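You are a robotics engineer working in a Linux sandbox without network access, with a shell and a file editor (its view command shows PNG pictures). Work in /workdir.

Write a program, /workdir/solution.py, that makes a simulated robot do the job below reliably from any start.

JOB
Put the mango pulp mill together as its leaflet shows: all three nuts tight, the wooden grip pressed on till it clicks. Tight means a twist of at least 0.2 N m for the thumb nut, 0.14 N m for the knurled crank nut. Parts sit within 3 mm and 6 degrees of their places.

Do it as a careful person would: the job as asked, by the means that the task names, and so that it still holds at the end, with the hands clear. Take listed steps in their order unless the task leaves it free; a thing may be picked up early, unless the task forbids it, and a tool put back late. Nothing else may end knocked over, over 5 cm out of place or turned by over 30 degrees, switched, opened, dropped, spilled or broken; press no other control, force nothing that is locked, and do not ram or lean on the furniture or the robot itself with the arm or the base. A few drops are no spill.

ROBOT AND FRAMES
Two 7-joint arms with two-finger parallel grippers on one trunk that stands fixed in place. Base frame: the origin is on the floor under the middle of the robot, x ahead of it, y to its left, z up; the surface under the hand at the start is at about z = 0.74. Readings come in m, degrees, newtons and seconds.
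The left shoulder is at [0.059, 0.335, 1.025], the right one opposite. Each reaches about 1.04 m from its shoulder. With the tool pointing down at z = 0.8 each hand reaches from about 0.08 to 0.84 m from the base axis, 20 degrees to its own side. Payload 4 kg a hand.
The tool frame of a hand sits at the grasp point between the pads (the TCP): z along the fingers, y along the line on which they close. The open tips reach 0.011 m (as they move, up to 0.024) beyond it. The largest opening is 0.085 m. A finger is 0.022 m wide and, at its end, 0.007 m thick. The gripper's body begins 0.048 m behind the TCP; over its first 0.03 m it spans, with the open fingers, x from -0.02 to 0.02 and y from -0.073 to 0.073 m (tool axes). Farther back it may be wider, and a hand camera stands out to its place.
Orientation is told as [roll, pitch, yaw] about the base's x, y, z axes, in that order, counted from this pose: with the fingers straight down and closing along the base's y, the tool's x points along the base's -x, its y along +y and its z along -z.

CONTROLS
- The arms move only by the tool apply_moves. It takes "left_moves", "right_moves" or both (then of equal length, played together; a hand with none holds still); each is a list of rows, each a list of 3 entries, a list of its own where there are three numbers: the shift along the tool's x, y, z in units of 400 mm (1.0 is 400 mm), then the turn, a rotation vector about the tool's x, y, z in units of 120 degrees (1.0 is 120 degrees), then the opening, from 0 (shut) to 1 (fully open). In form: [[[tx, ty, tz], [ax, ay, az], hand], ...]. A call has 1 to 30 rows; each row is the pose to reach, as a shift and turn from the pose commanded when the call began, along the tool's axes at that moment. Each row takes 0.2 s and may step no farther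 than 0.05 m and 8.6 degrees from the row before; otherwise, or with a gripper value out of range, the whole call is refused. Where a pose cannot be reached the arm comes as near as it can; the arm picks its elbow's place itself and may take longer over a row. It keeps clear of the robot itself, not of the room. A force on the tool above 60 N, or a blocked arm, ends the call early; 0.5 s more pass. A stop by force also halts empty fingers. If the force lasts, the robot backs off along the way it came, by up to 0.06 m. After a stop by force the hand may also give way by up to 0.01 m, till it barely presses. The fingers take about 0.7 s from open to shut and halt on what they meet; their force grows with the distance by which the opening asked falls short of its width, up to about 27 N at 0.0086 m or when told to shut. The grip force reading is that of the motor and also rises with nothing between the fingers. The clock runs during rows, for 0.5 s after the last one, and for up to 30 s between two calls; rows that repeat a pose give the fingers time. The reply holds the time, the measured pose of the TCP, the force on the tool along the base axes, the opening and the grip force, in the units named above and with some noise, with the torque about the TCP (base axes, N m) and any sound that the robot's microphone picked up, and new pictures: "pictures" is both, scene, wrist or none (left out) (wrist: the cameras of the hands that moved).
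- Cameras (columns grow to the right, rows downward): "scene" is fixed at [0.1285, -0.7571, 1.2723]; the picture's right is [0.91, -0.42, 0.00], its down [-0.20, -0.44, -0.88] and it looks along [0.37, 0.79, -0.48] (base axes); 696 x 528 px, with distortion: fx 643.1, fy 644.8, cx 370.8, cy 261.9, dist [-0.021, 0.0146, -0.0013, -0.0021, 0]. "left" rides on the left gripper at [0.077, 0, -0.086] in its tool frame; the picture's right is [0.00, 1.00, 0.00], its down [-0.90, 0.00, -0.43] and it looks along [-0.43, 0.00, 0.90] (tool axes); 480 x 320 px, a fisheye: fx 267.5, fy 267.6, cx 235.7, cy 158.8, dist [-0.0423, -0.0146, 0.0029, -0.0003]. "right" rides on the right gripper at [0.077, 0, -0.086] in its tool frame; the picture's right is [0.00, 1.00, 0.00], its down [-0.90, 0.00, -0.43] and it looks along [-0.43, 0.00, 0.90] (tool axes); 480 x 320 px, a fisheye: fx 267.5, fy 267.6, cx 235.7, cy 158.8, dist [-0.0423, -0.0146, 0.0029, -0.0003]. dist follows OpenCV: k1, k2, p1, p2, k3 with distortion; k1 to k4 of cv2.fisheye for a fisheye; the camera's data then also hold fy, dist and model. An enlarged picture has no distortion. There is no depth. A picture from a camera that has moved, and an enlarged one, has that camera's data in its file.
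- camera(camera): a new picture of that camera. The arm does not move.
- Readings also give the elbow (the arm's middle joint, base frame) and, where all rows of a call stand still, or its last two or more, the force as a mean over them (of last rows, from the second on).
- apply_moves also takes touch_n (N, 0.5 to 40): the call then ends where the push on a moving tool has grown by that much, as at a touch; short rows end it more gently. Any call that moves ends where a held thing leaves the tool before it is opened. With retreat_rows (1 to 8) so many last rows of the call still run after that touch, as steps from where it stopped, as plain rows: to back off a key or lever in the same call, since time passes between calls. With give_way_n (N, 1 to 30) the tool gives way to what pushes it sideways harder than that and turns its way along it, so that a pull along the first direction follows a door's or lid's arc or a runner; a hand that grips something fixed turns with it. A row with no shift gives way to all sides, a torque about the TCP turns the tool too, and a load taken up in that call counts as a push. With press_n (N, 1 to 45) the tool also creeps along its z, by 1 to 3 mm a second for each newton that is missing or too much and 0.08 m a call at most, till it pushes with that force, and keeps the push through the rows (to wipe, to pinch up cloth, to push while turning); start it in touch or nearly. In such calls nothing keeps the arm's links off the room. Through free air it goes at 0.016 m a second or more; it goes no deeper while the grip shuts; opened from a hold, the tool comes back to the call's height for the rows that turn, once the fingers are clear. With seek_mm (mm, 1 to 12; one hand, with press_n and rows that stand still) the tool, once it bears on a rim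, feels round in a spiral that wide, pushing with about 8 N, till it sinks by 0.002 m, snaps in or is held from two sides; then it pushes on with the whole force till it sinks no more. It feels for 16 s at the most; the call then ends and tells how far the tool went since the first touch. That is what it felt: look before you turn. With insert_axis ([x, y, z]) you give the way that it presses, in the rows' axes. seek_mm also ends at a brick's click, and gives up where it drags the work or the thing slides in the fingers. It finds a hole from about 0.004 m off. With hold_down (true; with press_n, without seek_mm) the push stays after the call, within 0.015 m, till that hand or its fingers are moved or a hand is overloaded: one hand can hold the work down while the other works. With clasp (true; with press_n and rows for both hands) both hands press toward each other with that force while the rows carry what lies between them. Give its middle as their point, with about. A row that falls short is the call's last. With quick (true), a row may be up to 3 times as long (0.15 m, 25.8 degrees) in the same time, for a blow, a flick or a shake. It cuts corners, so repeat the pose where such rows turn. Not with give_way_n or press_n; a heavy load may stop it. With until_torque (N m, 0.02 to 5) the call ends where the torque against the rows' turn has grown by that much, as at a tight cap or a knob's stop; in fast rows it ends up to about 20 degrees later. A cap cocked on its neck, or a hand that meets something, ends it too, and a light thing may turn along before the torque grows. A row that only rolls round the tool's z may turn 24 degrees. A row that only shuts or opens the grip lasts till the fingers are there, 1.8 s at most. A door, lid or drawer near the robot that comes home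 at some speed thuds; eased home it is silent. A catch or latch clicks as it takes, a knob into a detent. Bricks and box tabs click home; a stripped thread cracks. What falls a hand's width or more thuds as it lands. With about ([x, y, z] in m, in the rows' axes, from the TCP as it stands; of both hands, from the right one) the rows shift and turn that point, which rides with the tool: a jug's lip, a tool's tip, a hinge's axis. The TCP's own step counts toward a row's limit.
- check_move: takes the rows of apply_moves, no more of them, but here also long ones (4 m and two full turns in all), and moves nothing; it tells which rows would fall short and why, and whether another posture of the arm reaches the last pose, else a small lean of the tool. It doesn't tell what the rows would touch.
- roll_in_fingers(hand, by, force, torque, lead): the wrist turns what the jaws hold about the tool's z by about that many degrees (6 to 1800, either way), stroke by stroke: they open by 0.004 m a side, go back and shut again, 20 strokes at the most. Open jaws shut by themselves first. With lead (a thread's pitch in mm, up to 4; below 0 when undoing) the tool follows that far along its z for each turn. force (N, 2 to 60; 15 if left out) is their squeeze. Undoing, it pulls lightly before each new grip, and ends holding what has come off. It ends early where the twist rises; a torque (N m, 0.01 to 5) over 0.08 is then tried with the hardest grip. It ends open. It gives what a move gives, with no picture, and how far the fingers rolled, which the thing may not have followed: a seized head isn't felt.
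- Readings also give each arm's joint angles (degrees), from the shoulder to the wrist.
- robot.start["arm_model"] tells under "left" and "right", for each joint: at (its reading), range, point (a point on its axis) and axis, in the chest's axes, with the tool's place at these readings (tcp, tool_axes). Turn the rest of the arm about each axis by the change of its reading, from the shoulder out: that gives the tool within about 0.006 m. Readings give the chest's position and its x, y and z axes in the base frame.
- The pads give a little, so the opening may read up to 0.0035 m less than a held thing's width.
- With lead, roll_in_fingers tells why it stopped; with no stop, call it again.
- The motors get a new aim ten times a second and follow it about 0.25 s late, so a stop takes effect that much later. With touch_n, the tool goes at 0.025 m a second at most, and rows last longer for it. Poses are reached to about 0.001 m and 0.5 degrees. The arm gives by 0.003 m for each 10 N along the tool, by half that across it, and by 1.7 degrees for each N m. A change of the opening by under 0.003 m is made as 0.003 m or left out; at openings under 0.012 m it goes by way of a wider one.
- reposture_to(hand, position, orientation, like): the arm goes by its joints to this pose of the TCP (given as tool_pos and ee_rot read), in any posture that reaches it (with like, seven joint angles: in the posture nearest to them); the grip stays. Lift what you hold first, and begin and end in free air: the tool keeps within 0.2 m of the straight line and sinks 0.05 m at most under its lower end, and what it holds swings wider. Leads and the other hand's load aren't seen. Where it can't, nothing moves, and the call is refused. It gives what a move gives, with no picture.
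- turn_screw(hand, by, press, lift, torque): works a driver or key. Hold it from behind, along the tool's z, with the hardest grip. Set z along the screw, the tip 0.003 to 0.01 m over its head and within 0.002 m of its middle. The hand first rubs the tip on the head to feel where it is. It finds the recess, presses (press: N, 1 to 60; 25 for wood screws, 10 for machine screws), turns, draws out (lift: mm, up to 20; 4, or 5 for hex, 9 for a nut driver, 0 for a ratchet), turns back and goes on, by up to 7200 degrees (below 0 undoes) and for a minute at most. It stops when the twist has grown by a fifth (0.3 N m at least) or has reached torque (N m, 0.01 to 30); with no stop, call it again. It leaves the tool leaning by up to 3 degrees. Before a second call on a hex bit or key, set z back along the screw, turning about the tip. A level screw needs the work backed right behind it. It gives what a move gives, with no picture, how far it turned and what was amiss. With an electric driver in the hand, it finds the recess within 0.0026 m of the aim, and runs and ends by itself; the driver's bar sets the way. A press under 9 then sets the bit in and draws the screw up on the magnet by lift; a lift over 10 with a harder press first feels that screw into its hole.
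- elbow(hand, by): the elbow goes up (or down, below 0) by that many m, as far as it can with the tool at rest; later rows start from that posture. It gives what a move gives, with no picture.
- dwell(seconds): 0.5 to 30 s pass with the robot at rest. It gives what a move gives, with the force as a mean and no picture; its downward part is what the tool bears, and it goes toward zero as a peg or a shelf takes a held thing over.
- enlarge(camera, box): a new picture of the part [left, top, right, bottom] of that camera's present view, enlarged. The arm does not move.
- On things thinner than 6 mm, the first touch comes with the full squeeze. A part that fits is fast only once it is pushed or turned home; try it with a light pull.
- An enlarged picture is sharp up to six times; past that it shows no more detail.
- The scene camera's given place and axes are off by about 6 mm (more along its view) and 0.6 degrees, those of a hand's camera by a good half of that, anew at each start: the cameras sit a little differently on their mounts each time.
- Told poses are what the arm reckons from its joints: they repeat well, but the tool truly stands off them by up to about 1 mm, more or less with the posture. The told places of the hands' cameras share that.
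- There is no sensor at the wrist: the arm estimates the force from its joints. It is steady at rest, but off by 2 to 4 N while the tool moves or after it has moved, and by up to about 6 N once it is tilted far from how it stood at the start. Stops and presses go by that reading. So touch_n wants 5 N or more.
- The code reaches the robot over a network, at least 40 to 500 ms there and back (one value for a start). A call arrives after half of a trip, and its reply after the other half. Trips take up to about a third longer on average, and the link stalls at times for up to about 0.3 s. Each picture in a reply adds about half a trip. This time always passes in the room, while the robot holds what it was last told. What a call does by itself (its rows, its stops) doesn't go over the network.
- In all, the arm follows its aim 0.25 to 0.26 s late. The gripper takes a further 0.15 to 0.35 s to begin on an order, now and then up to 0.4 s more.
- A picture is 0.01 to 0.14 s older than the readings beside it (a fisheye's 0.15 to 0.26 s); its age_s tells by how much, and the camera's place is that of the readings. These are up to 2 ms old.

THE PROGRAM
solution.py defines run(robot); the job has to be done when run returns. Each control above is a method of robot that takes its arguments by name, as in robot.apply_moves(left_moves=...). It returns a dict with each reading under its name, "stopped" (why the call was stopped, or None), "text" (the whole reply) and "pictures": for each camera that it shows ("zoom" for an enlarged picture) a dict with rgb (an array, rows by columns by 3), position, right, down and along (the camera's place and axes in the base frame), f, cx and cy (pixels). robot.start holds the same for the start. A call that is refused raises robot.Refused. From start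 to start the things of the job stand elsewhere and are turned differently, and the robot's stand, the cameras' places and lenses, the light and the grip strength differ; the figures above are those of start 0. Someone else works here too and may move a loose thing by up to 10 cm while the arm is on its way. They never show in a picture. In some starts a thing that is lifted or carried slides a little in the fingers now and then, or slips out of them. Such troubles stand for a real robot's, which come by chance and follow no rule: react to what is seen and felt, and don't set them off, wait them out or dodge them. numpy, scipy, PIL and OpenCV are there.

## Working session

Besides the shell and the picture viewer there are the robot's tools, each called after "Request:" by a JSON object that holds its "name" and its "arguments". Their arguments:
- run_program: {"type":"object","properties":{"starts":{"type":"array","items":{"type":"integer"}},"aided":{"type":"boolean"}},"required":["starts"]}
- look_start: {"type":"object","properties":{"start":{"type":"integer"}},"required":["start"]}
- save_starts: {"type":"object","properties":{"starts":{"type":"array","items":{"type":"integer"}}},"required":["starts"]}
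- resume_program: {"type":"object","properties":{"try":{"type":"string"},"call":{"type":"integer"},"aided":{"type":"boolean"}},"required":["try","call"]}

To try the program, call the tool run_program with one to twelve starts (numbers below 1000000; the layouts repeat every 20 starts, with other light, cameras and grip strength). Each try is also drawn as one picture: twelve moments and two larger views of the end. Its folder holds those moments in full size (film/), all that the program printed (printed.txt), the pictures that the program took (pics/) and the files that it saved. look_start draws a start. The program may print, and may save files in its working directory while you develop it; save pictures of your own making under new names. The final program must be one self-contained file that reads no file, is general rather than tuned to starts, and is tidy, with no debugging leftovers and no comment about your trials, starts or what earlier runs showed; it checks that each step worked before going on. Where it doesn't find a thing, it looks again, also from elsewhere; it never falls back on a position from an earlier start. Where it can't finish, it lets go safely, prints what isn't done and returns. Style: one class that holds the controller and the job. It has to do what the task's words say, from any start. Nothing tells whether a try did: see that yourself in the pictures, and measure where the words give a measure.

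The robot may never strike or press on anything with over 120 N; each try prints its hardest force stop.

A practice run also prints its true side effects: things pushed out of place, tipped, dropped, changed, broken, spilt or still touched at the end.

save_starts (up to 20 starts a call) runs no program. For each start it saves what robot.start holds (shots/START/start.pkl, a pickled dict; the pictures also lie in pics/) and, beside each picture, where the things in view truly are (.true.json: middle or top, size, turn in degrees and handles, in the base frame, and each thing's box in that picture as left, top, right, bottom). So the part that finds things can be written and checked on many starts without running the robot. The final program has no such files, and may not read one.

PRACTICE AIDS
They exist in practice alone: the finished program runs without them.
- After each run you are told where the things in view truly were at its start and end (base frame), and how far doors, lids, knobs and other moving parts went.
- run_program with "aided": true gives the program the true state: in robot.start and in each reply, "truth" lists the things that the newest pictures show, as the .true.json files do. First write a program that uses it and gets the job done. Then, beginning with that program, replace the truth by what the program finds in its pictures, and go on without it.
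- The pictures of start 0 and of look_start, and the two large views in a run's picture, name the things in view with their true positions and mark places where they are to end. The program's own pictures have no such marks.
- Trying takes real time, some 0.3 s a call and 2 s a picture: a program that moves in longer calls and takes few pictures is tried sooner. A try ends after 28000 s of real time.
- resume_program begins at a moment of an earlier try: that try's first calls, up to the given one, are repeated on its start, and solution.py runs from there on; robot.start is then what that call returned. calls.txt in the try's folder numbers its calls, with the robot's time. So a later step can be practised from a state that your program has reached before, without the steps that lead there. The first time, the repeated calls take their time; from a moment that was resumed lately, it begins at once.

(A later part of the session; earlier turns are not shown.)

```bash
cd /workdir; for s in 41 42 43 49 56 58 59 47 57; do echo "=== $s"; awk '/^MOUNT_BRIDGE/{f=1} /^MOUNT_THUMB/{f=0} f' runs/028_start$s/log.txt | grep "stand (\|END\|HELD\|!!!\|SET_DOWN" | cut -c1-170 | head -30; done
```

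```text
=== 41
  FIT71 stand (408.5 48.0 740.0 | 0.0 0.0 159.0) d [0.33, 0.12, 0.0] sup 0.59 n 465
SEE_HELD right
  HELD True bridge (-0.4 -0.1 25.3 | -0.2 -0.4 179.8) world (424.9 89.5 955.2 | 0.0 -0.2 158.7)
  END True [0.31, -0.07, 0.03]
SEAT bridge (0.0 0.0 165.0 | -0.4 -0.2 -0.2) stand (408.5 48.0 740.0 | 0.0 0.0 159.0) lett -1.92
=== 42
  FIT82 stand (545.4 12.9 740.0 | 0.0 0.0 87.9) d [-0.44, -0.29, 0.0] sup 0.56 n 426
SEE_HELD right
  HELD True bridge (0.3 -0.0 28.8 | -0.2 0.5 -179.9) world (591.3 11.7 950.8 | 0.2 0.1 88.9)
  END True [-0.27, 0.25, -1.07]
SEAT bridge (0.0 0.0 165.0 | 0.2 -0.2 -0.2) stand (545.4 12.9 740.0 | 0.0 0.0 87.9) lett 4.57
=== 43
  FIT74 stand (598.3 -34.8 740.0 | 0.0 0.0 110.3) d [-0.04, 0.27, 0.0] sup 0.63 n 428
SEE_HELD right
  HELD True bridge (0.4 -0.0 25.5 | -0.1 -0.0 -179.6) world (640.3 -19.5 953.4 | -0.2 -0.0 110.0)
  END True [0.67, -0.11, -0.07]
SEAT bridge (0.0 0.0 165.0 | -0.0 -0.1 0.2) stand (598.3 -34.8 740.0 | 0.0 0.0 110.3) lett 2.06
=== 49
  FIT80 stand (519.8 9.6 740.0 | 0.0 0.0 51.0) d [0.2, 0.11, 0.0] sup 0.54 n 423
SEE_HELD right
  HELD True bridge (-0.1 -0.0 25.5 | 0.0 0.4 -180.0) world (554.4 -18.8 953.8 | -0.1 0.0 50.7)
  END True [0.06, 0.17, 0.18]
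SEAT bridge (0.0 0.0 165.0 | -0.2 -0.1 0.3) stand (519.8 9.6 740.0 | 0.0 0.0 51.0) lett 3.68
=== 56
  FIT71 stand (474.5 -40.4 740.0 | 0.0 0.0 37.2) d [0.35, 0.07, 0.0] sup 0.57 n 476
SEE_HELD right
  HELD True bridge (0.5 -0.0 28.6 | 0.3 0.7 180.0) world (502.1 -77.2 949.8 | -0.4 0.3 37.2)
  END True [0.38, -0.07, -0.39]
SEAT bridge (0.0 0.0 165.0 | -0.3 -0.2 -0.1) stand (474.5 -40.4 740.0 | 0.0 0.0 37.2) lett 1.96
=== 58
  FIT117 stand (383.4 25.5 740.0 | 0.0 0.0 84.5) d [0.3, -0.36, 0.0] sup 0.55 n 465
SEE_HELD right
  HELD True bridge (-0.2 -0.0 25.6 | 0.1 -0.4 -180.0) world (428.5 20.8 955.2 | -0.3 -0.6 84.5)
  END True [-0.03, 0.28, 2.24]
SEAT bridge (0.0 0.0 165.0 | -0.5 -0.5 -0.5) stand (383.4 25.5 740.0 | 0.0 0.0 84.5) lett -1.8
=== 59
  FIT76 stand (349.9 23.3 740.0 | 0.0 0.0 169.0) d [0.03, -0.28, 0.0] sup 0.60 n 434
SEE_HELD right
  HELD True bridge (-0.1 -0.0 24.7 | -0.2 0.1 -180.0) world (359.0 67.7 954.4 | -0.1 0.1 169.0)
  END True [0.36, -0.18, -0.19]
SEAT bridge (0.0 0.0 165.0 | 3.2 0.4 -0.0) stand (349.9 23.3 740.0 | 0.0 0.0 169.0) lett 1.91
=== 47
  FIT74 stand (591.9 -41.4 740.0 | 0.0 0.0 102.9) d [0.14, -0.22, 0.0] sup 0.61 n 478
SEE_HELD right
  HELD True bridge (0.5 -0.0 25.1 | 0.2 0.1 179.9) world (635.5 -31.8 954.9 | -0.0 0.0 102.8)
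  END True [0.33, -0.06, 0.01]
SEAT bridge (0.0 0.0 165.0 | 0.2 0.1 -0.1) stand (591.9 -41.4 740.0 | 0.0 0.0 102.9) lett -3.37
=== 57
  FIT110 stand (505.9 -39.2 740.0 | 0.0 0.0 4.0) d [-0.2, -0.34, 0.0] sup 0.52 n 461
SEE_HELD right
  HELD True bridge (-0.5 -0.0 25.8 | 0.2 0.0 179.8) world (508.2 -83.6 954.1 | -0.4 -0.1 3.6)
  END True [0.22, 0.87, -0.08]
SEAT bridge (0.0 0.0 165.0 | 0.3 -0.2 -0.1) stand (505.9 -39.2 740.0 | 0.0 0.0 4.0) lett 2.04
```

```bash
cd /workdir; awk '/^MOUNT_BRIDGE/{f=1} f' runs/028_start40/log.txt | grep -v "FIT.* stand\|SPOT stand" | grep -n "" | grep -v "apply  (" | cut -c1-200 | tail -40; for s in 40 41 42 43 49 50 56 58 59 47 57 48; do echo "== $s: seeks $(grep -c seek_mm runs/028_start$s/log.txt) endfalse $(grep -c 'END False' runs/028_start$s/log.txt) heldfalse $(grep -c 'HELD False' runs/028_start$s/log.txt) findstand $(grep -c FIND_STAND runs/028_start$s/log.txt) surveys $(grep -c SURVEY runs/028_start$s/log.txt)"; grep "!!!" runs/028_start$s/log.txt; done
```

```text
105:  FIT187 crank (504.4 -255.1 744.5 | 0.0 0.0 -91.8) d [0.27, 0.2, 0.49] sup 0.96 n 267
106:  FIT188 crank (504.5 -255.1 744.0 | 0.0 0.0 -91.8) d [-0.0, -0.04, 0.0] sup 0.96 n 267
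107:  SPOT crank nut (382 -330 -0) (743 -504 -0) (821 -210 -0) (670 -490 -0)
108:  FIT189 crank nut (382.3 -331.3 745.5 | 0.0 0.0 0.0) d [0.03, 0.49, 1.46] sup 0.69 n 86
109:  FIT190 sleeve (381.9 -332.6 743.5 | 0.0 0.0 0.0) d [-0.43, -0.04, -0.47] sup 0.42 n 149
110:  FIT191 grip (385.3 -331.5 743.9 | 0.0 0.0 0.0) d [-0.19, -0.18, -0.12] sup 0.26 n 88
111:  FIT192 crank nut (382.2 -331.5 744.0 | 0.0 0.0 0.0) d [0.02, 0.0, 0.0] sup 0.70 n 86
112:  SPOT grip (440 -347 -0) (544 -542 -0) (419 -518 -0) (578 -632 -0)
113:  FIT193 grip (441.9 -348.0 743.5 | 0.0 0.0 0.0) d [0.31, 0.26, -0.48] sup 0.81 n 117
114:  FIT194 sleeve (440.9 -351.6 743.7 | 0.0 0.0 0.0) d [-0.38, 0.28, -0.26] sup 0.31 n 149
115:  FIT195 crank nut (441.1 -353.6 743.9 | 0.0 0.0 0.0) d [-0.17, 0.17, -0.13] sup 0.46 n 84
116:  FIT196 grip (441.9 -347.9 744.0 | 0.0 0.0 0.0) d [0.01, -0.01, 0.0] sup 0.82 n 117
117:CHOOSE_GRASP bridge
118:  GRASP (493.0 -164.6 772.3 | 2.1 2.3 38.9) tilt 3 (np.float64(38.809363752898065), 0) room 12.0
125:  FIT197 bridge (493.2 -170.5 766.8 | 0.0 0.0 39.3) d [1.11, 0.27, -1.19] sup 0.41 n 181
126:  FIT198 bridge (494.1 -169.2 767.8 | 4.5 1.7 39.5) d [2.06, 2.12, -0.15] sup 0.45 n 180
127:  FIT199 bridge (494.2 -169.2 767.9 | -4.5 -1.7 -140.5) d [2.07, 2.11, -0.09] sup 0.46 n 180
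128:  FIT200 bridge (487.2 -170.0 782.3 | 3.3 7.2 38.1) d [0.61, 0.03, -2.17] sup 0.36 n 186
129:  FIT201 bridge (498.8 -161.5 783.2 | 1.6 17.9 -139.7) d [-1.03, -0.45, -1.31] sup 0.53 n 130
130:CHOOSE_GRASP bridge
131:  GRASP (498.8 -161.5 783.2 | 1.6 17.9 -139.7) tilt 18 (np.float64(39.82642427496651), 0) room 12.0
135:  FIT202 bridge (506.2 -157.8 751.9 | 0.0 0.0 -141.2) d [1.62, 0.8, -1.77] sup 0.53 n 203
136:  FIT203 bridge (500.9 -161.4 751.4 | 4.2 -3.3 38.9) d [1.27, 1.5, -2.23] sup 0.96 n 204
137:  FIT204 bridge (504.5 -158.7 750.9 | -2.6 1.6 -141.1) d [-0.03, 1.08, -2.73] sup 0.55 n 203
138:  FIT205 bridge (496.8 -166.4 767.0 | 5.3 8.7 40.0) d [0.72, 0.92, -3.13] sup 0.50 n 228
139:  FIT206 bridge (498.9 -161.2 769.6 | 1.1 15.5 -139.8) d [0.62, 0.06, -0.5] sup 0.53 n 186
141:  #320 t841 r apply {'touch_n': 9} (502.2 -163.3 774.8 | 4.1 -3.0 38.9) F [0.8, -0.6, 2.0] Mz 0.25 w 47.6 j67 36 -145 el 324 -234 1338
148:FIND_STAND right
152:FIND_STAND right
156:FIND_STAND right
160:FIND_STAND right
164:FIND_STAND right
168:FIND_STAND right
172:FIND_STAND right
176:FIND_STAND right
180:FIND_STAND right
183:!!! mount_bridge Failed the bridge would not go into its seat
184:CLEAR_HANDS
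186:SET_DOWN right
192:  #487 t1390 r apply {'touch_n': 7} (503.1 -162.4 780.3 | 4.5 -3.2 39.2) F [-0.1, -1.9, 0.9] Mz -0.06 w 28.0 j67 36 -153 el 330 -261 1340 stopped in row 11 (right hand): TOUCH
== 40: seeks 1 endfalse 1 heldfalse 1 findstand 17 surveys 4
!!! find_stand Lost the bridge slipped out of the hand
!!! mount_bridge Failed the bridge would not go into its seat
== 41: seeks 0 endfalse 0 heldfalse 0 findstand 1 surveys 2
== 42: seeks 1 endfalse 0 heldfalse 1 findstand 2 surveys 2
== 43: seeks 0 endfalse 0 heldfalse 0 findstand 1 surveys 3
== 49: seeks 0 endfalse 0 heldfalse 0 findstand 2 surveys 3
== 50: seeks 0 endfalse 0 heldfalse 0 findstand 10 surveys 2
!!! mount_bridge Failed the bridge would not go into its seat
== 56: seeks 0 endfalse 0 heldfalse 0 findstand 1 surveys 3
== 58: seeks 0 endfalse 0 heldfalse 1 findstand 1 surveys 3
!!! mount_hopper Lost the hopper slipped out of the hand
== 59: seeks 0 endfalse 0 heldfalse 0 findstand 1 surveys 3
== 47: seeks 0 endfalse 0 heldfalse 0 findstand 2 surveys 3
== 57: seeks 0 endfalse 0 heldfalse 2 findstand 6 surveys 3
== 48: seeks 0 endfalse 0 heldfalse 0 findstand 10 surveys 2
!!! mount_bridge Failed the bridge would not go into its seat
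```

```bash
cd /workdir; for s in 41 42 43 49 56 58 59 47 57; do echo "== $s"; awk '/^MOUNT_THUMB/{f=1} f' runs/028_start$s/log.txt | grep "FIT.* stand\| stud (\|END\|REL lag" | awk '/stand \(/{printf "S%s/%s ",$(NF-2),$NF} / stud /{printf "stud %s/%s ",$(NF-2),$NF} /END/{printf "END%s%s%s | ",$3,$4,$5} /REL/{printf "lag %s ",$4}'; echo; done; ls -la --time-style=full-iso runs/028_start*/log.txt | awk '{print $7,$9}'
```

```text
== 41
S0.81/528 stud 0.90/41 END[-0.01,-0.32,-0.02] | S0.74/543 stud 0.88/52 END[0.01,-0.51,0.38] | S0.81/598 END[0.27,0.19,0.0] | S0.79/440 stud 0.98/48 END[-0.32,0.18,0.21] | S0.81/457 lag 11.5 S0.83/457 lag 2.4 S0.82/474 END[0.13,0.42,1.09] | 
== 42
S0.80/407 stud 0.90/39 END[-0.14,-0.33,0.2] | S0.75/518 stud 0.88/52 END[-0.16,-0.19,-0.09] | S0.80/368 END[-0.63,0.38,0.04] | S0.78/438 stud 0.88/43 END[-0.52,-0.26,0.12] | S0.79/342 lag 12.2 S0.82/333 lag 4.3 S0.80/337 lag 4.9 S0.79/349 lag 4.7 S0.83/349 lag -1.0 S0.80/417 END[0.73,0.28,0.72] | 
== 43
S0.80/352 stud 0.90/51 END[0.48,-0.24,-0.21] | S0.79/479 stud 0.88/52 END[0.22,-0.12,-0.19] | S0.82/424 END[0.94,0.09,0.1] | S0.86/367 stud 0.90/42 END[-0.37,0.33,-0.2] | S0.79/318 lag 11.2 S0.80/333 lag 6.2 S0.81/334 lag 6.0 S0.87/339 lag 6.3 S0.87/339 lag 6.4 S0.79/347 lag 6.3 S0.86/449 END[-0.64,-0.1,0.88] | 
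== 49
S0.86/585 stud 0.90/52 END[0.01,-0.23,0.11] | S0.71/615 stud 0.85/52 END[-0.1,-0.23,0.29] | S0.77/440 END[-0.24,0.43,0.14] | S0.79/539 stud 0.91/47 END[0.12,-0.3,0.02] | S0.90/372 lag 10.8 S0.87/332 lag 7.1 S0.88/345 lag 1.9 S0.91/350 END[0.66,0.55,0.79] | 
== 56
S0.83/588 stud 0.90/52 END[-0.03,-0.26,0.18] | S0.88/600 stud 1.00/52 END[0.18,-0.43,0.08] | S0.77/545 END[0.42,0.12,0.21] | S0.86/550 stud 0.90/48 END[-0.39,-0.24,-0.09] | S0.79/424 lag 12.3 S0.83/410 lag -2.2 S0.89/440 END[0.59,0.11,0.55] | 
== 58
S0.75/457 stud 0.86/42 END[-0.02,-0.02,0.18] | S0.67/528 stud 0.98/45 END[-0.17,-0.11,0.28] | S0.88/317 END[0.62,0.32,0.54] | S0.70/471 stud 0.90/40 END[-0.34,-0.14,0.21] | S0.80/319 lag 11.3 S0.83/347 lag 0.4 S0.82/351 END[0.57,-0.14,-0.79] | 
== 59
S0.82/542 stud 0.84/51 END[0.13,0.01,-0.12] | S0.77/535 stud 0.80/51 END[0.23,-0.55,-0.11] | S0.78/586 END[0.41,0.17,-0.28] | S0.80/608 stud 0.94/49 END[-0.21,-0.54,-0.0] | S0.83/444 lag 12.3 S0.85/438 lag -1.4 S0.88/466 END[0.94,0.12,0.65] | 
== 47
S0.83/363 stud 0.94/52 END[0.04,-0.06,-0.48] | S0.76/493 stud 0.96/52 END[-0.37,-0.09,-0.32] | S0.75/399 END[0.52,0.33,-0.79] | S0.79/408 stud 0.94/50 END[-0.23,0.15,0.11] | S0.79/305 lag 10.8 S0.83/328 lag 2.8 S0.80/435 END[1.12,0.17,0.55] | 
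== 57
S0.85/602 stud 0.92/52 END[0.18,-0.11,-0.1] | S0.86/555 stud 0.88/52 END[0.11,-0.25,0.41] | S0.83/596 END[1.05,0.14,0.11] | S0.89/542 stud 0.88/52 END[-0.25,-0.08,-0.09] | S0.89/452 lag 11.4 S0.87/443 lag 0.1 S0.87/464 END[0.14,-0.11,0.74] | 
09:53:35.838090332 runs/028_start40/log.txt
09:56:21.126082909 runs/028_start41/log.txt
10:19:29.656906422 runs/028_start42/log.txt
10:30:32.569470610 runs/028_start43/log.txt
10:02:25.065011290 runs/028_start47/log.txt
09:30:19.250153051 runs/028_start48/log.txt
10:06:27.444736391 runs/028_start49/log.txt
09:33:22.396785231 runs/028_start50/log.txt
10:02:20.326066778 runs/028_start56/log.txt
10:04:48.082060142 runs/028_start57/log.txt
10:06:22.245557422 runs/028_start58/log.txt
10:03:50.521420938 runs/028_start59/log.txt
```

```bash
cd /workdir; awk '/^CENTRE_CRANK/{f=1} /^MOUNT_GRIP/{f=0} f' runs/028_start43/log.txt | cut -c1-230 | sed 's/ el [-0-9]* [-0-9]* [-0-9]*//' | head -95
```

```text
CENTRE_CRANK
  #282 t1267 r apply  (597.7 -32.9 1006.0 | 0.1 -0.3 97.7) F [-2.1, 0.6, -1.3] Mz -0.19 w 32.5 j67 90 -105
  #283 t1269 l apply  (605.0 33.1 948.7 | 0.2 -74.5 -95.7) F [0.7, -2.0, 1.0] Mz 0.13 w 8.0 j67 70 -50
SEE_LAG
  #284 t1272 r apply  (595.7 -56.1 1001.1 | 0.0 -0.2 -178.8) F [-0.4, 0.6, 0.5] Mz -0.2 w 32.5 j67 86 -26
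  #285 t1276 r apply  (595.1 -80.2 995.1 | 0.1 -0.1 -95.0) F [-0.1, 1.1, 0.9] Mz 0.02 w 32.5 j67 84 53
  FIT113 stand (598.5 -34.7 740.0 | 0.0 0.0 110.5) d [0.09, 0.3, 0.0] sup 0.79 n 318
  FIT114 crank (598.1 -34.2 920.0 | -0.0 0.3 83.7) d [-0.46, 0.49, 0.02] sup 0.96 n 106
  #288 t1284 r apply  (549.5 -127.2 995.0 | 0.1 -0.1 -95.0) F [1.2, 1.7, -0.8] Mz -0.13 w 32.5 j67 77 55
  FIT115 paddle (598.0 -34.9 853.9 | -0.2 0.4 72.5) d [-0.71, 0.28, 0.0] sup 0.84 n 115
REL lag seen 11.2 heading 83.7 stand nan crank nan paddle nan nut nan sieve nan crank-paddle nan nut-paddle nan
SHIFT_CRANK
PINCH_CRANK_NUT
  #291 t1291 r apply  (598.2 -34.4 1001.2 | -0.2 -0.3 170.0) F [0.8, -1.0, 0.0] Mz -0.05 w 32.5 j67 88 -37
  FIT116 crank nut (597.9 -34.3 929.0 | -0.1 1.4 110.5) d [0.04, 0.01, 0.0] sup 0.85 n 80
  #293 t1293 r apply  (598.0 -35.0 974.9 | 0.2 0.3 170.0) F [0.8, 0.2, 1.6] Mz -0.15 w 32.5 j67 84 -38
  #294 t1295 r apply {'touch_n': 9} (597.6 -34.0 956.9 | -0.2 -0.3 170.1) F [-0.5, 1.0, -1.1] Mz 0.02 w 32.5 j67 81 -37
  #295 t1297 r apply  (597.6 -34.2 957.2 | -0.2 -0.3 170.1) F [-0.3, 0.9, -0.5] Mz 0.0 w 21.5 j67 81 -37
  #296 t1304 r apply  (599.9 -35.3 957.0 | 0.1 -0.5 -80.0) F [3.3, -2.6, 0.3] Mz -0.13 w 21.5 j67 82 63
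  #297 t1306 r apply  (599.7 -35.5 956.9 | 0.2 -0.5 -80.0) F [3.3, -1.6, 0.7] Mz -0.15 w 21.5 j67 82 63
SWING_CRANK
  #298 t1308 l apply  (614.6 30.9 948.7 | 0.3 -74.6 -95.8) F [-0.7, -1.6, 0.3] Mz 0.43 w 7.5 j67 71 -51
REL swung stand nan crank nan paddle nan nut nan sieve nan crank-paddle nan nut-paddle nan
  #300 t1310 l apply  (614.5 30.9 948.7 | 0.3 -74.6 -95.8) F [-0.9, -1.3, 0.3] Mz 0.43 w 10.5 j67 71 -51
  #301 t1317 r apply  (596.4 -34.5 956.3 | 0.1 -0.6 -144.7) F [0.4, 0.1, 2.3] Mz -0.07 w 21.5 j67 82 4
  #302 t1318 r apply  (596.0 -34.5 955.4 | 0.1 -0.7 -144.7) F [-1.4, -0.4, 0.2] Mz -0.07 w 32.5 j67 82 4
SCREW crank nut
  #303 t1320 r apply  (598.2 -33.5 957.6 | 0.0 0.1 -144.7) F [0.4, 0.9, 0.2] Mz -0.15 w 32.5 j67 81 4
  #304 t1322 r apply  (597.3 -34.3 956.2 | 0.0 0.0 -144.7) F [-0.6, 2.4, 1.2] Mz 0.04 w 32.5 j67 81 4
  #305 t1352 r roll_ {'lead': 1.0, 'torque': 0.25, 'by': 776.0} (597.6 -33.6 956.3 | 0.1 -0.3 -157.3) F [-0.5, 0.7, -0.2] Mz -0.24 w 32.8 j67 82 -8 fingers rolled: 181.0 strokes: 4 stopped: the twist at the wrist 
  #306 t1367 r roll_ {'lead': 1.0, 'torque': 0.25, 'by': 595.0} (598.0 -33.5 956.1 | -0.2 -0.4 -141.2) F [0.3, 1.2, 0.3] Mz -0.38 w 33.3 j67 82 7 fingers rolled: 34.0 strokes: 2 stopped: the twist at the wrist ros
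  #307 t1368 r apply  (597.9 -33.5 956.2 | 0.1 0.0 -141.2) F [-0.3, 0.7, 0.2] Mz -0.12 w 33.3 j67 81 7
  #308 t1370 r apply  (598.1 -34.5 957.3 | 0.1 0.0 -141.2) F [-0.2, 0.5, 0.8] Mz -0.21 w 33.3 j67 81 7
  #309 t1382 r roll_ {'lead': 1.0, 'torque': 0.25, 'by': 561.0} (596.0 -34.4 957.3 | 0.0 -0.1 -152.0) F [0.1, 0.0, -0.3] Mz -0.32 w 32.8 j67 81 -3 fingers rolled: 2.0 strokes: 2 stopped: the twist at the wrist ros
REL shifted stand nan crank nan paddle nan nut nan sieve nan crank-paddle nan nut-paddle nan
  #311 t1384 r apply  (596.0 -34.4 957.4 | 0.0 -0.1 -152.0) F [0.1, -0.1, -0.3] Mz -0.31 w 32.8 j67 81 -3
  #312 t1386 l apply  (614.7 30.9 948.5 | 0.4 -74.6 -95.9) F [1.1, -0.9, -0.7] Mz 0.25 w 7.5 j67 70 -51
SEE_LAG
  #313 t1387 r apply  (596.2 -34.5 993.4 | 0.0 -0.1 -151.9) F [0.0, -0.5, -0.4] Mz -0.34 w 32.8 j67 87 -2
  #314 t1391 r apply  (594.3 -79.1 994.6 | 0.0 -0.1 -95.2) F [-0.4, 0.6, 1.5] Mz -0.14 w 32.8 j67 84 53
  FIT117 stand (598.4 -34.6 740.0 | 0.0 0.0 110.4) d [-0.14, 0.12, 0.0] sup 0.80 n 333
  FIT118 crank (597.8 -33.9 920.0 | -0.2 0.3 72.1) d [-0.59, 0.71, 0.02] sup 0.94 n 94
  #317 t1398 r apply  (549.5 -127.6 994.8 | 0.0 -0.1 -95.2) F [0.7, 1.4, 0.6] Mz -0.34 w 32.8 j67 77 55
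  FIT119 paddle (598.0 -35.0 853.9 | -0.6 0.3 65.8) d [0.05, 0.07, 0.0] sup 0.84 n 114
REL lag seen 6.2 heading 72.1 stand nan crank nan paddle nan nut nan sieve nan crank-paddle nan nut-paddle nan
SHIFT_CRANK
PINCH_CRANK_NUT
  #320 t1406 r apply  (597.8 -34.2 1001.8 | -0.2 -0.2 170.5) F [-1.1, 0.9, -0.9] Mz -0.11 w 32.8 j67 88 -37
  FIT120 crank nut (597.8 -34.1 929.0 | -0.1 1.4 110.4) d [0.02, -0.2, 0.0] sup 0.75 n 80
  #322 t1409 r apply  (598.2 -34.4 974.6 | -0.2 -0.1 170.0) F [-0.4, 0.3, 1.9] Mz -0.05 w 32.8 j67 84 -37
  #323 t1411 r apply {'touch_n': 9} (597.8 -33.9 956.8 | 0.2 0.0 170.0) F [-0.5, 0.1, -0.4] Mz 0.01 w 32.8 j67 81 -37
  #324 t1412 r apply  (597.6 -33.7 957.2 | 0.1 0.5 170.1) F [-0.6, 1.2, -1.1] Mz 0.0 w 21.5 j67 80 -38
  #325 t1419 r apply  (599.6 -35.7 957.2 | 0.0 0.4 -80.2) F [2.0, -3.4, 0.1] Mz -0.27 w 21.5 j67 82 64
  #326 t1421 r apply  (599.5 -35.8 957.2 | 0.0 0.5 -80.2) F [1.7, -3.3, 1.2] Mz -0.29 w 21.5 j67 82 64
SWING_CRANK
  #327 t1423 l apply  (618.8 29.5 948.2 | 0.5 -74.6 -95.9) F [0.3, 0.3, -0.4] Mz 0.24 w 7.5 j67 71 -52
REL swung stand nan crank nan paddle nan nut nan sieve nan crank-paddle nan nut-paddle nan
  #329 t1425 l apply  (619.0 29.4 948.3 | -0.6 -74.6 -94.9) F [0.5, -0.2, -1.3] Mz 0.22 w 11.2 j67 71 -52
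  #330 t1432 r apply  (595.8 -35.2 956.8 | -0.1 0.1 -144.9) F [2.9, 0.1, 0.5] Mz -0.18 w 22.0 j67 80 4
  #331 t1433 r apply  (595.6 -34.3 955.6 | -0.1 0.1 -145.4) F [-0.6, 0.9, -0.1] Mz -0.09 w 32.0 j67 80 3
SCREW crank nut
  #332 t1435 r apply  (596.6 -34.1 956.6 | 0.0 0.1 -145.4) F [-0.4, 1.5, -0.6] Mz -0.21 w 32.0 j67 81 4
  #333 t1436 r apply  (598.0 -33.0 956.9 | 0.0 0.1 -145.4) F [1.1, 0.5, -0.6] Mz -0.23 w 32.0 j67 81 4
  #334 t1438 r apply  (597.8 -34.1 957.1 | 0.0 0.1 -145.4) F [1.2, 1.1, -0.7] Mz -0.31 w 32.0 j67 81 4
  #335 t1468 r roll_ {'lead': 1.0, 'torque': 0.25, 'by': 776.0} (597.5 -33.6 957.2 | 0.1 -0.4 -159.7) F [-1.3, 0.8, 0.4] Mz -0.26 w 32.8 j67 82 -10 fingers rolled: 187.0 strokes: 4 stopped: the twist at the wrist 
  #336 t1482 r roll_ {'lead': 1.0, 'torque': 0.25, 'by': 589.0} (598.1 -33.7 957.2 | 0.3 -0.5 165.5) F [0.4, 1.0, 0.3] Mz -0.15 w 33.3 j67 82 -42 fingers rolled: 23.0 strokes: 2 stopped: the twist at the wrist ros
  #337 t1495 r roll_ {'lead': 1.0, 'torque': 0.25, 'by': 566.0} (597.3 -33.9 957.6 | 0.3 -0.5 153.7) F [-0.2, -0.4, -0.9] Mz -0.32 w 32.8 j67 82 -52 fingers rolled: 2.0 strokes: 2 stopped: the twist at the wrist r
REL shifted stand nan crank nan paddle nan nut nan sieve nan crank-paddle nan nut-paddle nan
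  #339 t1497 r apply  (597.3 -33.9 957.6 | 0.3 -0.5 153.7) F [-0.1, -0.5, -0.9] Mz -0.31 w 32.8 j67 82 -52
  #340 t1498 l apply  (619.5 29.0 948.2 | -0.3 -74.6 -95.2) F [1.8, -0.4, -0.7] Mz 0.02 w 7.5 j67 71 -52
SEE_LAG
  #341 t1500 r apply  (597.4 -33.7 993.1 | 0.2 -0.5 153.6) F [0.8, 1.3, -1.3] Mz -0.16 w 32.8 j67 88 -53
  #342 t1505 r apply  (594.7 -79.1 995.0 | 0.1 -0.2 -95.1) F [0.3, 1.6, -0.4] Mz -0.19 w 32.8 j67 84 53
  FIT121 stand (598.6 -34.6 740.0 | 0.0 0.0 110.4) d [0.15, 0.03, 0.0] sup 0.81 n 334
  FIT122 crank (598.1 -34.2 920.0 | -0.1 0.3 66.4) d [-0.43, 0.36, 0.03] sup 0.95 n 131
  #345 t1512 r apply  (549.2 -127.0 994.8 | 0.1 -0.2 -95.1) F [0.0, 0.0, -0.3] Mz -0.08 w 32.8 j67 77 55
  FIT123 paddle (598.0 -34.9 853.9 | -0.9 0.0 60.4) d [0.23, -0.36, 0.0] sup 0.93 n 116
REL lag seen 6.0 heading 66.4 stand nan crank nan paddle nan nut nan sieve nan crank-paddle nan nut-paddle nan
SHIFT_CRANK
PINCH_CRANK_NUT
  #348 t1520 r apply  (598.8 -34.3 1002.0 | -0.3 -0.3 170.2) F [-0.3, -1.1, -1.4] Mz -0.16 w 32.8 j67 89 -37
  FIT124 crank nut (598.0 -34.4 929.0 | -0.1 1.4 110.4) d [0.09, 0.13, -0.0] sup 0.85 n 80
  #350 t1523 r apply  (598.7 -34.6 974.8 | 0.0 0.0 170.2) F [-0.2, 0.2, 0.2] Mz -0.1 w 32.8 j67 84 -37
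  #351 t1525 r apply {'touch_n': 9} (597.6 -34.7 956.3 | 0.0 0.0 169.7) F [0.8, -1.5, -0.6] Mz -0.14 w 32.8 j67 81 -38
  #352 t1526 r apply  (597.9 -34.3 956.8 | -0.1 0.1 169.7) F [1.3, -0.3, 0.0] Mz -0.17 w 21.5 j67 81 -37
  #353 t1533 r apply  (598.8 -36.6 957.0 | -0.1 -0.2 -80.6) F [2.7, -1.4, -0.4] Mz -0.22 w 21.5 j67 82 63
  #354 t1535 r apply  (598.8 -36.7 956.9 | 0.0 -0.2 -80.5) F [2.0, -2.0, 2.3] Mz -0.22 w 21.5 j67 82 63
SWING_CRANK
  #355 t1537 l apply  (623.4 27.5 948.5 | -0.7 -74.6 -95.0) F [-1.4, 1.0, -0.2] Mz 0.02 w 7.3 j67 71 -53
REL swung stand nan crank nan paddle nan nut nan sieve nan crank-paddle nan nut-paddle nan
  #357 t1539 l apply  (623.9 27.0 948.3 | -0.7 -74.6 -95.0) F [0.8, -1.6, -1.3] Mz 0.03 w 10.5 j67 71 -53
  #358 t1546 r apply  (595.9 -34.7 956.4 | -0.1 -0.4 -144.9) F [2.1, -1.0, 3.2] Mz 0.04 w 22.0 j67 81 4
  #359 t1548 r apply  (595.1 -33.7 955.2 | -0.1 -0.4 -145.4) F [0.4, 0.7, 0.3] Mz -0.17 w 32.0 j67 81 4
SCREW crank nut
  #360 t1549 r apply  (597.7 -35.0 956.8 | -0.1 -0.4 -145.4) F [0.1, 0.9, 0.8] Mz -0.26 w 32.0 j67 82 4
```

```bash
cd /workdir; grep -n "^MOUNT\|HELD\|FIND_STAND\|SET_DOWN\|END \|seek_mm" runs/028_start57/log.txt | cut -c1-170 | head -50; echo; grep -n "^MOUNT\|HELD\|SET_DOWN\|END \|seek_mm" runs/028_start40/log.txt | cut -c1-250 | head -30; echo;  grep -n "^MOUNT\|HELD\|SET_DOWN\|END \|seek_mm" runs/028_start42/log.txt | cut -c1-250 | head -40
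```

```text
6:FIND_STAND left
16:MOUNT_CUP
46:SEE_HELD left
50:  HELD True cup (0.4 0.1 68.2 | -0.1 0.1 35.4) world (503.9 -38.0 864.3 | -0.0 -0.1 12.6)
56:  END True [0.25, -0.01, 3.72]
64:MOUNT_HOPPER
84:FIND_STAND left
96:SEE_HELD left
100:  HELD False hopper (-1.7 -36.5 96.7 | -11.2 6.7 34.5) world (505.5 -36.1 857.5 | 2.8 0.9 12.8)
101:SET_DOWN left
127:FIND_STAND left
139:FIND_STAND left
151:FIND_STAND left
163:SEE_HELD left
167:  HELD False hopper (-0.0 -36.5 93.0 | -10.9 7.2 34.1) world (504.2 -36.4 861.1 | 2.7 1.1 13.4)
168:SET_DOWN left
214:FIND_STAND left
226:SEE_HELD left
230:  HELD True hopper (-0.7 -37.3 91.1 | -10.3 7.0 34.8) world (505.4 -37.7 863.4 | 1.8 1.2 12.2)
235:  END True [0.01, -0.17, -0.18]
243:MOUNT_SIEVE
262:SEE_HELD left
266:  HELD True sieve (-0.0 0.0 29.9 | -0.4 -0.0 35.2) world (505.7 -38.7 908.8 | -0.0 0.3 13.5)
272:  END True [0.62, 0.06, 0.5]
280:MOUNT_PADDLE
297:SEE_HELD left
301:  HELD True paddle (0.7 -0.1 63.9 | 0.3 1.2 13.9) world (506.0 -40.0 897.2 | -0.3 1.0 80.9)
306:  END True [-0.22, -0.63, -0.55]
314:MOUNT_SLEEVE
363:SEE_HELD right
367:  HELD True sleeve (0.3 -0.1 33.1 | 0.1 0.3 -35.0) world (506.3 -39.9 957.2 | 0.2 -0.3 -14.6)
376:  END True [-0.47, 0.21, 0.58]
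384:MOUNT_BRIDGE
400:SEE_HELD right
404:  HELD True bridge (-0.5 -0.0 25.8 | 0.2 0.0 179.8) world (508.2 -83.6 954.1 | -0.4 -0.1 3.6)
410:  END True [0.22, 0.87, -0.08]
418:MOUNT_THUMB_NUT
434:SEE_HELD right
438:  HELD True thumb nut (0.1 -0.1 27.4 | 0.2 -0.1 -35.1) world (425.9 -45.0 956.1 | 0.1 0.1 -24.9)
444:  END True [0.18, -0.11, -0.1]
459:MOUNT_THUMB_NUT
474:SEE_HELD right
478:  HELD True thumb nut (0.1 -0.1 27.3 | 0.3 0.1 -34.8) world (586.1 -33.8 955.6 | -0.1 0.1 -25.2)
485:  END True [0.11, -0.25, 0.41]
500:MOUNT_CRANK
517:SEE_HELD right
521:  HELD True crank (2.3 0.0 26.1 | -0.2 0.1 0.6) world (506.1 -39.0 966.2 | -0.0 0.0 85.2)
532:  END True [1.05, 0.14, 0.11]
539:MOUNT_CRANK_NUT
558:SEE_HELD right

16:MOUNT_CUP
46:SEE_HELD left
50:  HELD True cup (0.1 -0.1 65.0 | 0.1 -0.1 35.1) world (504.4 -12.9 866.9 | 0.1 0.1 2.8)
56:  #34 t74 l apply {'press_n': 8, 'seek_mm': 3} (505.9 -14.4 826.0 | -0.9 -0.3 40.3) F [-1.7, -2.0, 3.2] Mz -0.02 w 57.3 j67 57 84 el 356 213 1300 the left tool went since the first touch: [0.0006, -0.0013, 0.0002]
58:  END False [0.58, -1.55, 6.9]
63:SEE_HELD left
67:  HELD False cup (0.3 -0.0 61.0 | 0.2 0.1 35.1) world (505.3 -13.2 867.8 | -0.1 0.2 2.3)
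68:SET_DOWN left
91:SEE_HELD left
95:  HELD True cup (-0.1 0.3 68.6 | -0.4 -0.1 34.9) world (505.4 -12.2 864.2 | 0.1 0.1 3.2)
100:  END True [0.41, 0.3, 3.14]
108:MOUNT_HOPPER
130:SEE_HELD left
134:  HELD True hopper (-0.3 -37.4 86.2 | -10.2 6.8 34.3) world (503.6 -10.0 868.2 | 1.9 1.0 2.1)
139:  END True [0.36, -0.57, 0.17]
147:MOUNT_SIEVE
164:SEE_HELD left
168:  HELD True sieve (0.0 -0.0 30.2 | 0.2 0.1 34.9) world (505.5 -12.8 909.6 | 0.2 -0.2 2.4)
173:  END True [-0.04, -0.32, 0.75]
181:MOUNT_PADDLE
198:SEE_HELD left
202:  HELD True paddle (0.0 0.0 60.6 | -0.0 -0.0 7.1) world (505.7 -12.6 898.4 | -0.1 -0.2 83.0)
207:  END True [-0.18, -0.12, -0.7]
215:MOUNT_SLEEVE
263:SEE_HELD right
267:  HELD True sleeve (-0.7 0.1 31.6 | -0.4 0.0 -34.7) world (507.0 -13.7 958.6 | 0.4 0.4 -15.3)
274:  END True [-0.19, 0.45, 0.11]
282:MOUNT_BRIDGE
409:MOUNT_BRIDGE
677:SET_DOWN right

37:MOUNT_CUP
69:SEE_HELD left
73:  HELD False cup (-0.2 0.1 60.8 | 0.6 1.0 35.1) world (544.8 13.7 871.5 | -0.3 0.8 8.6)
74:SET_DOWN left
97:SEE_HELD left
101:  HELD True cup (-0.2 0.2 68.3 | -0.3 -0.0 34.7) world (545.2 13.4 864.0 | 0.0 0.0 9.0)
106:  END True [1.03, -0.29, 3.06]
114:MOUNT_HOPPER
133:SEE_HELD left
137:  HELD True hopper (0.3 -37.4 86.8 | -9.6 7.3 34.3) world (544.0 15.9 868.0 | 1.5 1.4 9.4)
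142:  END True [-0.12, -0.84, -0.32]
150:MOUNT_SIEVE
167:SEE_HELD left
171:  HELD True sieve (-0.1 0.0 30.6 | -0.3 0.1 34.8) world (545.7 13.6 909.9 | 0.2 0.2 8.8)
176:  END True [-0.23, -0.4, 0.49]
184:MOUNT_PADDLE
200:SEE_HELD left
204:  HELD True paddle (-0.1 0.0 61.2 | -0.1 0.2 14.1) world (545.3 13.2 899.0 | 0.0 -0.0 84.9)
209:  END True [0.17, -0.01, -0.91]
217:MOUNT_SLEEVE
265:SEE_HELD right
269:  HELD True sleeve (-0.4 0.0 32.7 | 0.1 0.0 -35.0) world (544.4 12.9 957.8 | -0.1 -0.1 -14.9)
278:  END True [0.28, -0.14, 0.68]
286:MOUNT_BRIDGE
301:SEE_HELD right
305:  HELD True bridge (0.3 -0.0 28.8 | -0.2 0.5 -179.9) world (591.3 11.7 950.8 | 0.2 0.1 88.9)
312:  #189 t353 r apply {'press_n': 8, 'seek_mm': 3} (545.4 12.6 932.8 | 1.1 0.8 -92.8) F [5.3, -2.5, 8.6] Mz 0.47 w 28.0 j67 75 36 el 353 -235 1312 the right tool went since the first touch: [-0.0002, -0.001, -0.0007]
314:  END True [-0.27, 0.25, -1.07]
322:MOUNT_THUMB_NUT
337:SEE_HELD right
341:  HELD True thumb nut (0.5 0.0 28.0 | 0.0 0.1 -35.2) world (541.9 -66.2 955.7 | 0.0 -0.4 -24.4)
347:  END True [-0.14, -0.33, 0.2]
363:MOUNT_THUMB_NUT
379:SEE_HELD right
383:  HELD True thumb nut (0.8 0.0 27.5 | 0.2 0.3 -34.8) world (548.5 92.8 957.2 | 0.1 0.0 -24.9)
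389:  END True [-0.16, -0.19, -0.09]
408:MOUNT_CRANK
426:SEE_HELD right
430:  HELD True crank (1.4 0.1 27.2 | -0.1 -0.2 0.7) world (546.6 12.7 965.9 | 0.3 -0.4 83.8)
440:  END True [-0.63, 0.38, 0.04]
```

```bash
cd /workdir; for s in 13 4 5 6 11 12 14 15 17 7 8; do echo "== $s"; grep "^REL" runs/027_start$s/log.txt | sed 's/stand [-0-9.]* //; s/sieve [-0-9.na]* //' | cut -c1-130; done; for s in 42 43 49 47 41; do echo "== $s"; grep "FIT.* paddle\|FIT.* crank (" runs/028_start$s/log.txt | tail -13 | awk '{printf "%s %s  ",$2,$9}'; echo; done
```

```text
== 13
REL lag seen 11.4 heading 83.1 crank 83.0 paddle -48.0 nut 167.0 crank-paddle 11.0 nut-paddle -145.0
REL swung crank 73.0 paddle -50.0 nut -105.0 crank-paddle 3.0 nut-paddle -55.0
REL shifted crank 71.0 paddle -52.0 nut 156.0 crank-paddle 3.0 nut-paddle -152.0
REL lag seen 2.6 heading 71.0 crank 71.0 paddle -52.0 nut 157.0 crank-paddle 3.0 nut-paddle -151.0
REL centred crank 71.0 paddle -52.0 nut 157.0 crank-paddle 3.0 nut-paddle -151.0
== 4
REL lag seen 12.9 heading 85.1 crank 85.0 paddle -47.0 nut 138.0 crank-paddle 12.0 nut-paddle -175.0
REL swung crank 74.0 paddle -46.0 nut -112.0 crank-paddle 0.0 nut-paddle -66.0
REL shifted crank 71.0 paddle -49.0 nut 145.0 crank-paddle 0.0 nut-paddle -166.0
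REL lag seen 0.6 heading 72.6 crank 72.0 paddle -48.0 nut 146.0 crank-paddle 0.0 nut-paddle -166.0
REL centred crank 72.0 paddle -48.0 nut 146.0 crank-paddle 0.0 nut-paddle -166.0
== 5
REL lag seen 11.5 heading 84.0 crank 84.0 paddle -47.0 nut 158.0 crank-paddle 11.0 nut-paddle -155.0
REL swung crank 74.0 paddle -47.0 nut -102.0 crank-paddle 1.0 nut-paddle -55.0
REL shifted crank 71.0 paddle -50.0 nut 154.0 crank-paddle 1.0 nut-paddle -156.0
REL lag seen 0.8 heading 72.7 crank 73.0 paddle -48.0 nut 155.0 crank-paddle 1.0 nut-paddle -157.0
REL centred crank 73.0 paddle -48.0 nut 155.0 crank-paddle 1.0 nut-paddle -157.0
== 6
REL lag seen 11.6 heading 82.9 crank 82.0 paddle -49.0 nut 155.0 crank-paddle 11.0 nut-paddle -156.0
REL swung crank 72.0 paddle -49.0 nut -103.0 crank-paddle 1.0 nut-paddle -54.0
REL shifted crank 71.0 paddle -50.0 nut 146.0 crank-paddle 1.0 nut-paddle -164.0
REL lag seen 0.8 heading 71.3 crank 71.0 paddle -50.0 nut 146.0 crank-paddle 1.0 nut-paddle -164.0
REL centred crank 71.0 paddle -50.0 nut 146.0 crank-paddle 1.0 nut-paddle -164.0
== 11
REL lag seen 12.7 heading 84.6 crank 84.0 paddle -48.0 nut 162.0 crank-paddle 12.0 nut-paddle -150.0
REL swung crank 72.0 paddle -45.0 nut -105.0 crank-paddle -3.0 nut-paddle -60.0
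REL shifted crank 71.0 paddle -47.0 nut 164.0 crank-paddle -2.0 nut-paddle -149.0
REL lag seen -2.3 heading 70.8 crank 71.0 paddle -47.0 nut 164.0 crank-paddle -2.0 nut-paddle -149.0
REL centred crank 71.0 paddle -47.0 nut 164.0 crank-paddle -2.0 nut-paddle -149.0
== 12
REL lag seen 11.4 heading 83.1 crank 83.0 paddle -48.0 nut 147.0 crank-paddle 11.0 nut-paddle -165.0
REL swung crank 72.0 paddle -50.0 nut -106.0 crank-paddle 2.0 nut-paddle -56.0
REL shifted crank 70.0 paddle -52.0 nut 139.0 crank-paddle 2.0 nut-paddle -169.0
REL lag seen 2.3 heading 71.3 crank 71.0 paddle -51.0 nut 140.0 crank-paddle 2.0 nut-paddle -169.0
REL centred crank 71.0 paddle -51.0 nut 140.0 crank-paddle 2.0 nut-paddle -169.0
== 14
REL lag seen 12.2 heading 83.2 crank 83.0 paddle -49.0 nut 174.0 crank-paddle 12.0 nut-paddle -137.0
REL swung crank 73.0 paddle -47.0 nut -105.0 crank-paddle 0.0 nut-paddle -58.0
REL shifted crank 70.0 paddle -50.0 nut 163.0 crank-paddle 0.0 nut-paddle -147.0
REL lag seen 0.6 heading 71.2 crank 71.0 paddle -50.0 nut 164.0 crank-paddle 1.0 nut-paddle -146.0
REL centred crank 71.0 paddle -50.0 nut 164.0 crank-paddle 1.0 nut-paddle -146.0
== 15
REL lag seen 11.3 heading 87.7 crank 88.0 paddle -44.0 nut 175.0 crank-paddle 12.0 nut-paddle -141.0
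REL swung crank 78.0 paddle -45.0 nut -105.0 crank-paddle 3.0 nut-paddle -60.0
REL shifted crank 75.0 paddle -49.0 nut 150.0 crank-paddle 4.0 nut-paddle -161.0
REL lag seen 3.5 heading 75.9 crank 76.0 paddle -48.0 nut 151.0 crank-paddle 4.0 nut-paddle -161.0
REL centred crank 76.0 paddle -48.0 nut 151.0 crank-paddle 4.0 nut-paddle -161.0
== 17
REL lag seen 11.4 heading 83.5 crank 84.0 paddle -48.0 nut 157.0 crank-paddle 12.0 nut-paddle -155.0
REL swung crank 73.0 paddle -45.0 nut -106.0 crank-paddle -2.0 nut-paddle -61.0
REL shifted crank 71.0 paddle -47.0 nut 148.0 crank-paddle -2.0 nut-paddle -165.0
REL lag seen -1.0 heading 71.8 crank 72.0 paddle -47.0 nut 149.0 crank-paddle -1.0 nut-paddle -164.0
REL centred crank 72.0 paddle -47.0 nut 149.0 crank-paddle -1.0 nut-paddle -164.0
== 7
REL lag seen 11.2 heading 83.8 crank 84.0 paddle -48.0 nut 158.0 crank-paddle 12.0 nut-paddle -154.0
REL swung crank 73.0 paddle -46.0 nut -103.0 crank-paddle -1.0 nut-paddle -57.0
REL shifted crank 72.0 paddle -48.0 nut 133.0 crank-paddle 0.0 nut-paddle -179.0
REL lag seen -0.2 heading 73.2 crank 73.0 paddle -47.0 nut 134.0 crank-paddle 0.0 nut-paddle -179.0
REL centred crank 73.0 paddle -47.0 nut 134.0 crank-paddle 0.0 nut-paddle -179.0
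== 8
REL lag seen 11.4 heading 84.3 crank 84.0 paddle -47.0 nut 135.0 crank-paddle 11.0 nut-paddle -178.0
REL swung crank 75.0 paddle -45.0 nut -115.0 crank-paddle 0.0 nut-paddle -70.0
REL shifted crank 73.0 paddle -47.0 nut 142.0 crank-paddle 0.0 nut-paddle -171.0
REL lag seen -0.0 heading 73.6 crank 73.0 paddle -46.0 nut 142.0 crank-paddle -1.0 nut-paddle -172.0
REL centred crank 73.0 paddle -46.0 nut 142.0 crank-paddle -1.0 nut-paddle -172.0
== 42
paddle 84.6)  crank 84.5)  crank 82.0)  paddle 69.9)  crank 69.6)  paddle 65.2)  crank 65.8)  paddle 60.9)  crank 60.4)  paddle 55.7)  crank 55.9)  paddle 56.9)  crank 56.0)  
== 43
crank 83.7)  paddle 72.5)  crank 72.1)  paddle 65.8)  crank 66.4)  paddle 60.4)  crank 60.6)  paddle 54.3)  crank 55.8)  paddle 49.4)  crank 49.0)  paddle 42.7)  crank 49.2)  
== 49
crank -83.5)  crank 84.8)  crank 84.8)  crank 84.8)  paddle 84.7)  crank 84.8)  crank 83.0)  paddle 72.2)  crank 71.8)  paddle 64.7)  crank 65.5)  paddle 63.6)  crank 65.3)  
== 47
crank -90.0)  crank -89.9)  crank -89.9)  crank 84.6)  crank 84.6)  crank 84.6)  paddle 85.1)  crank 85.1)  crank 83.8)  paddle 73.0)  crank 73.1)  paddle 70.3)  crank 73.0)  
== 41
paddle 84.5)  crank -87.3)  crank -87.3)  crank 84.2)  crank 84.2)  crank 84.2)  paddle 84.2)  crank 84.1)  crank 83.8)  paddle 72.3)  crank 72.7)  paddle 70.3)  crank 72.6)  
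```

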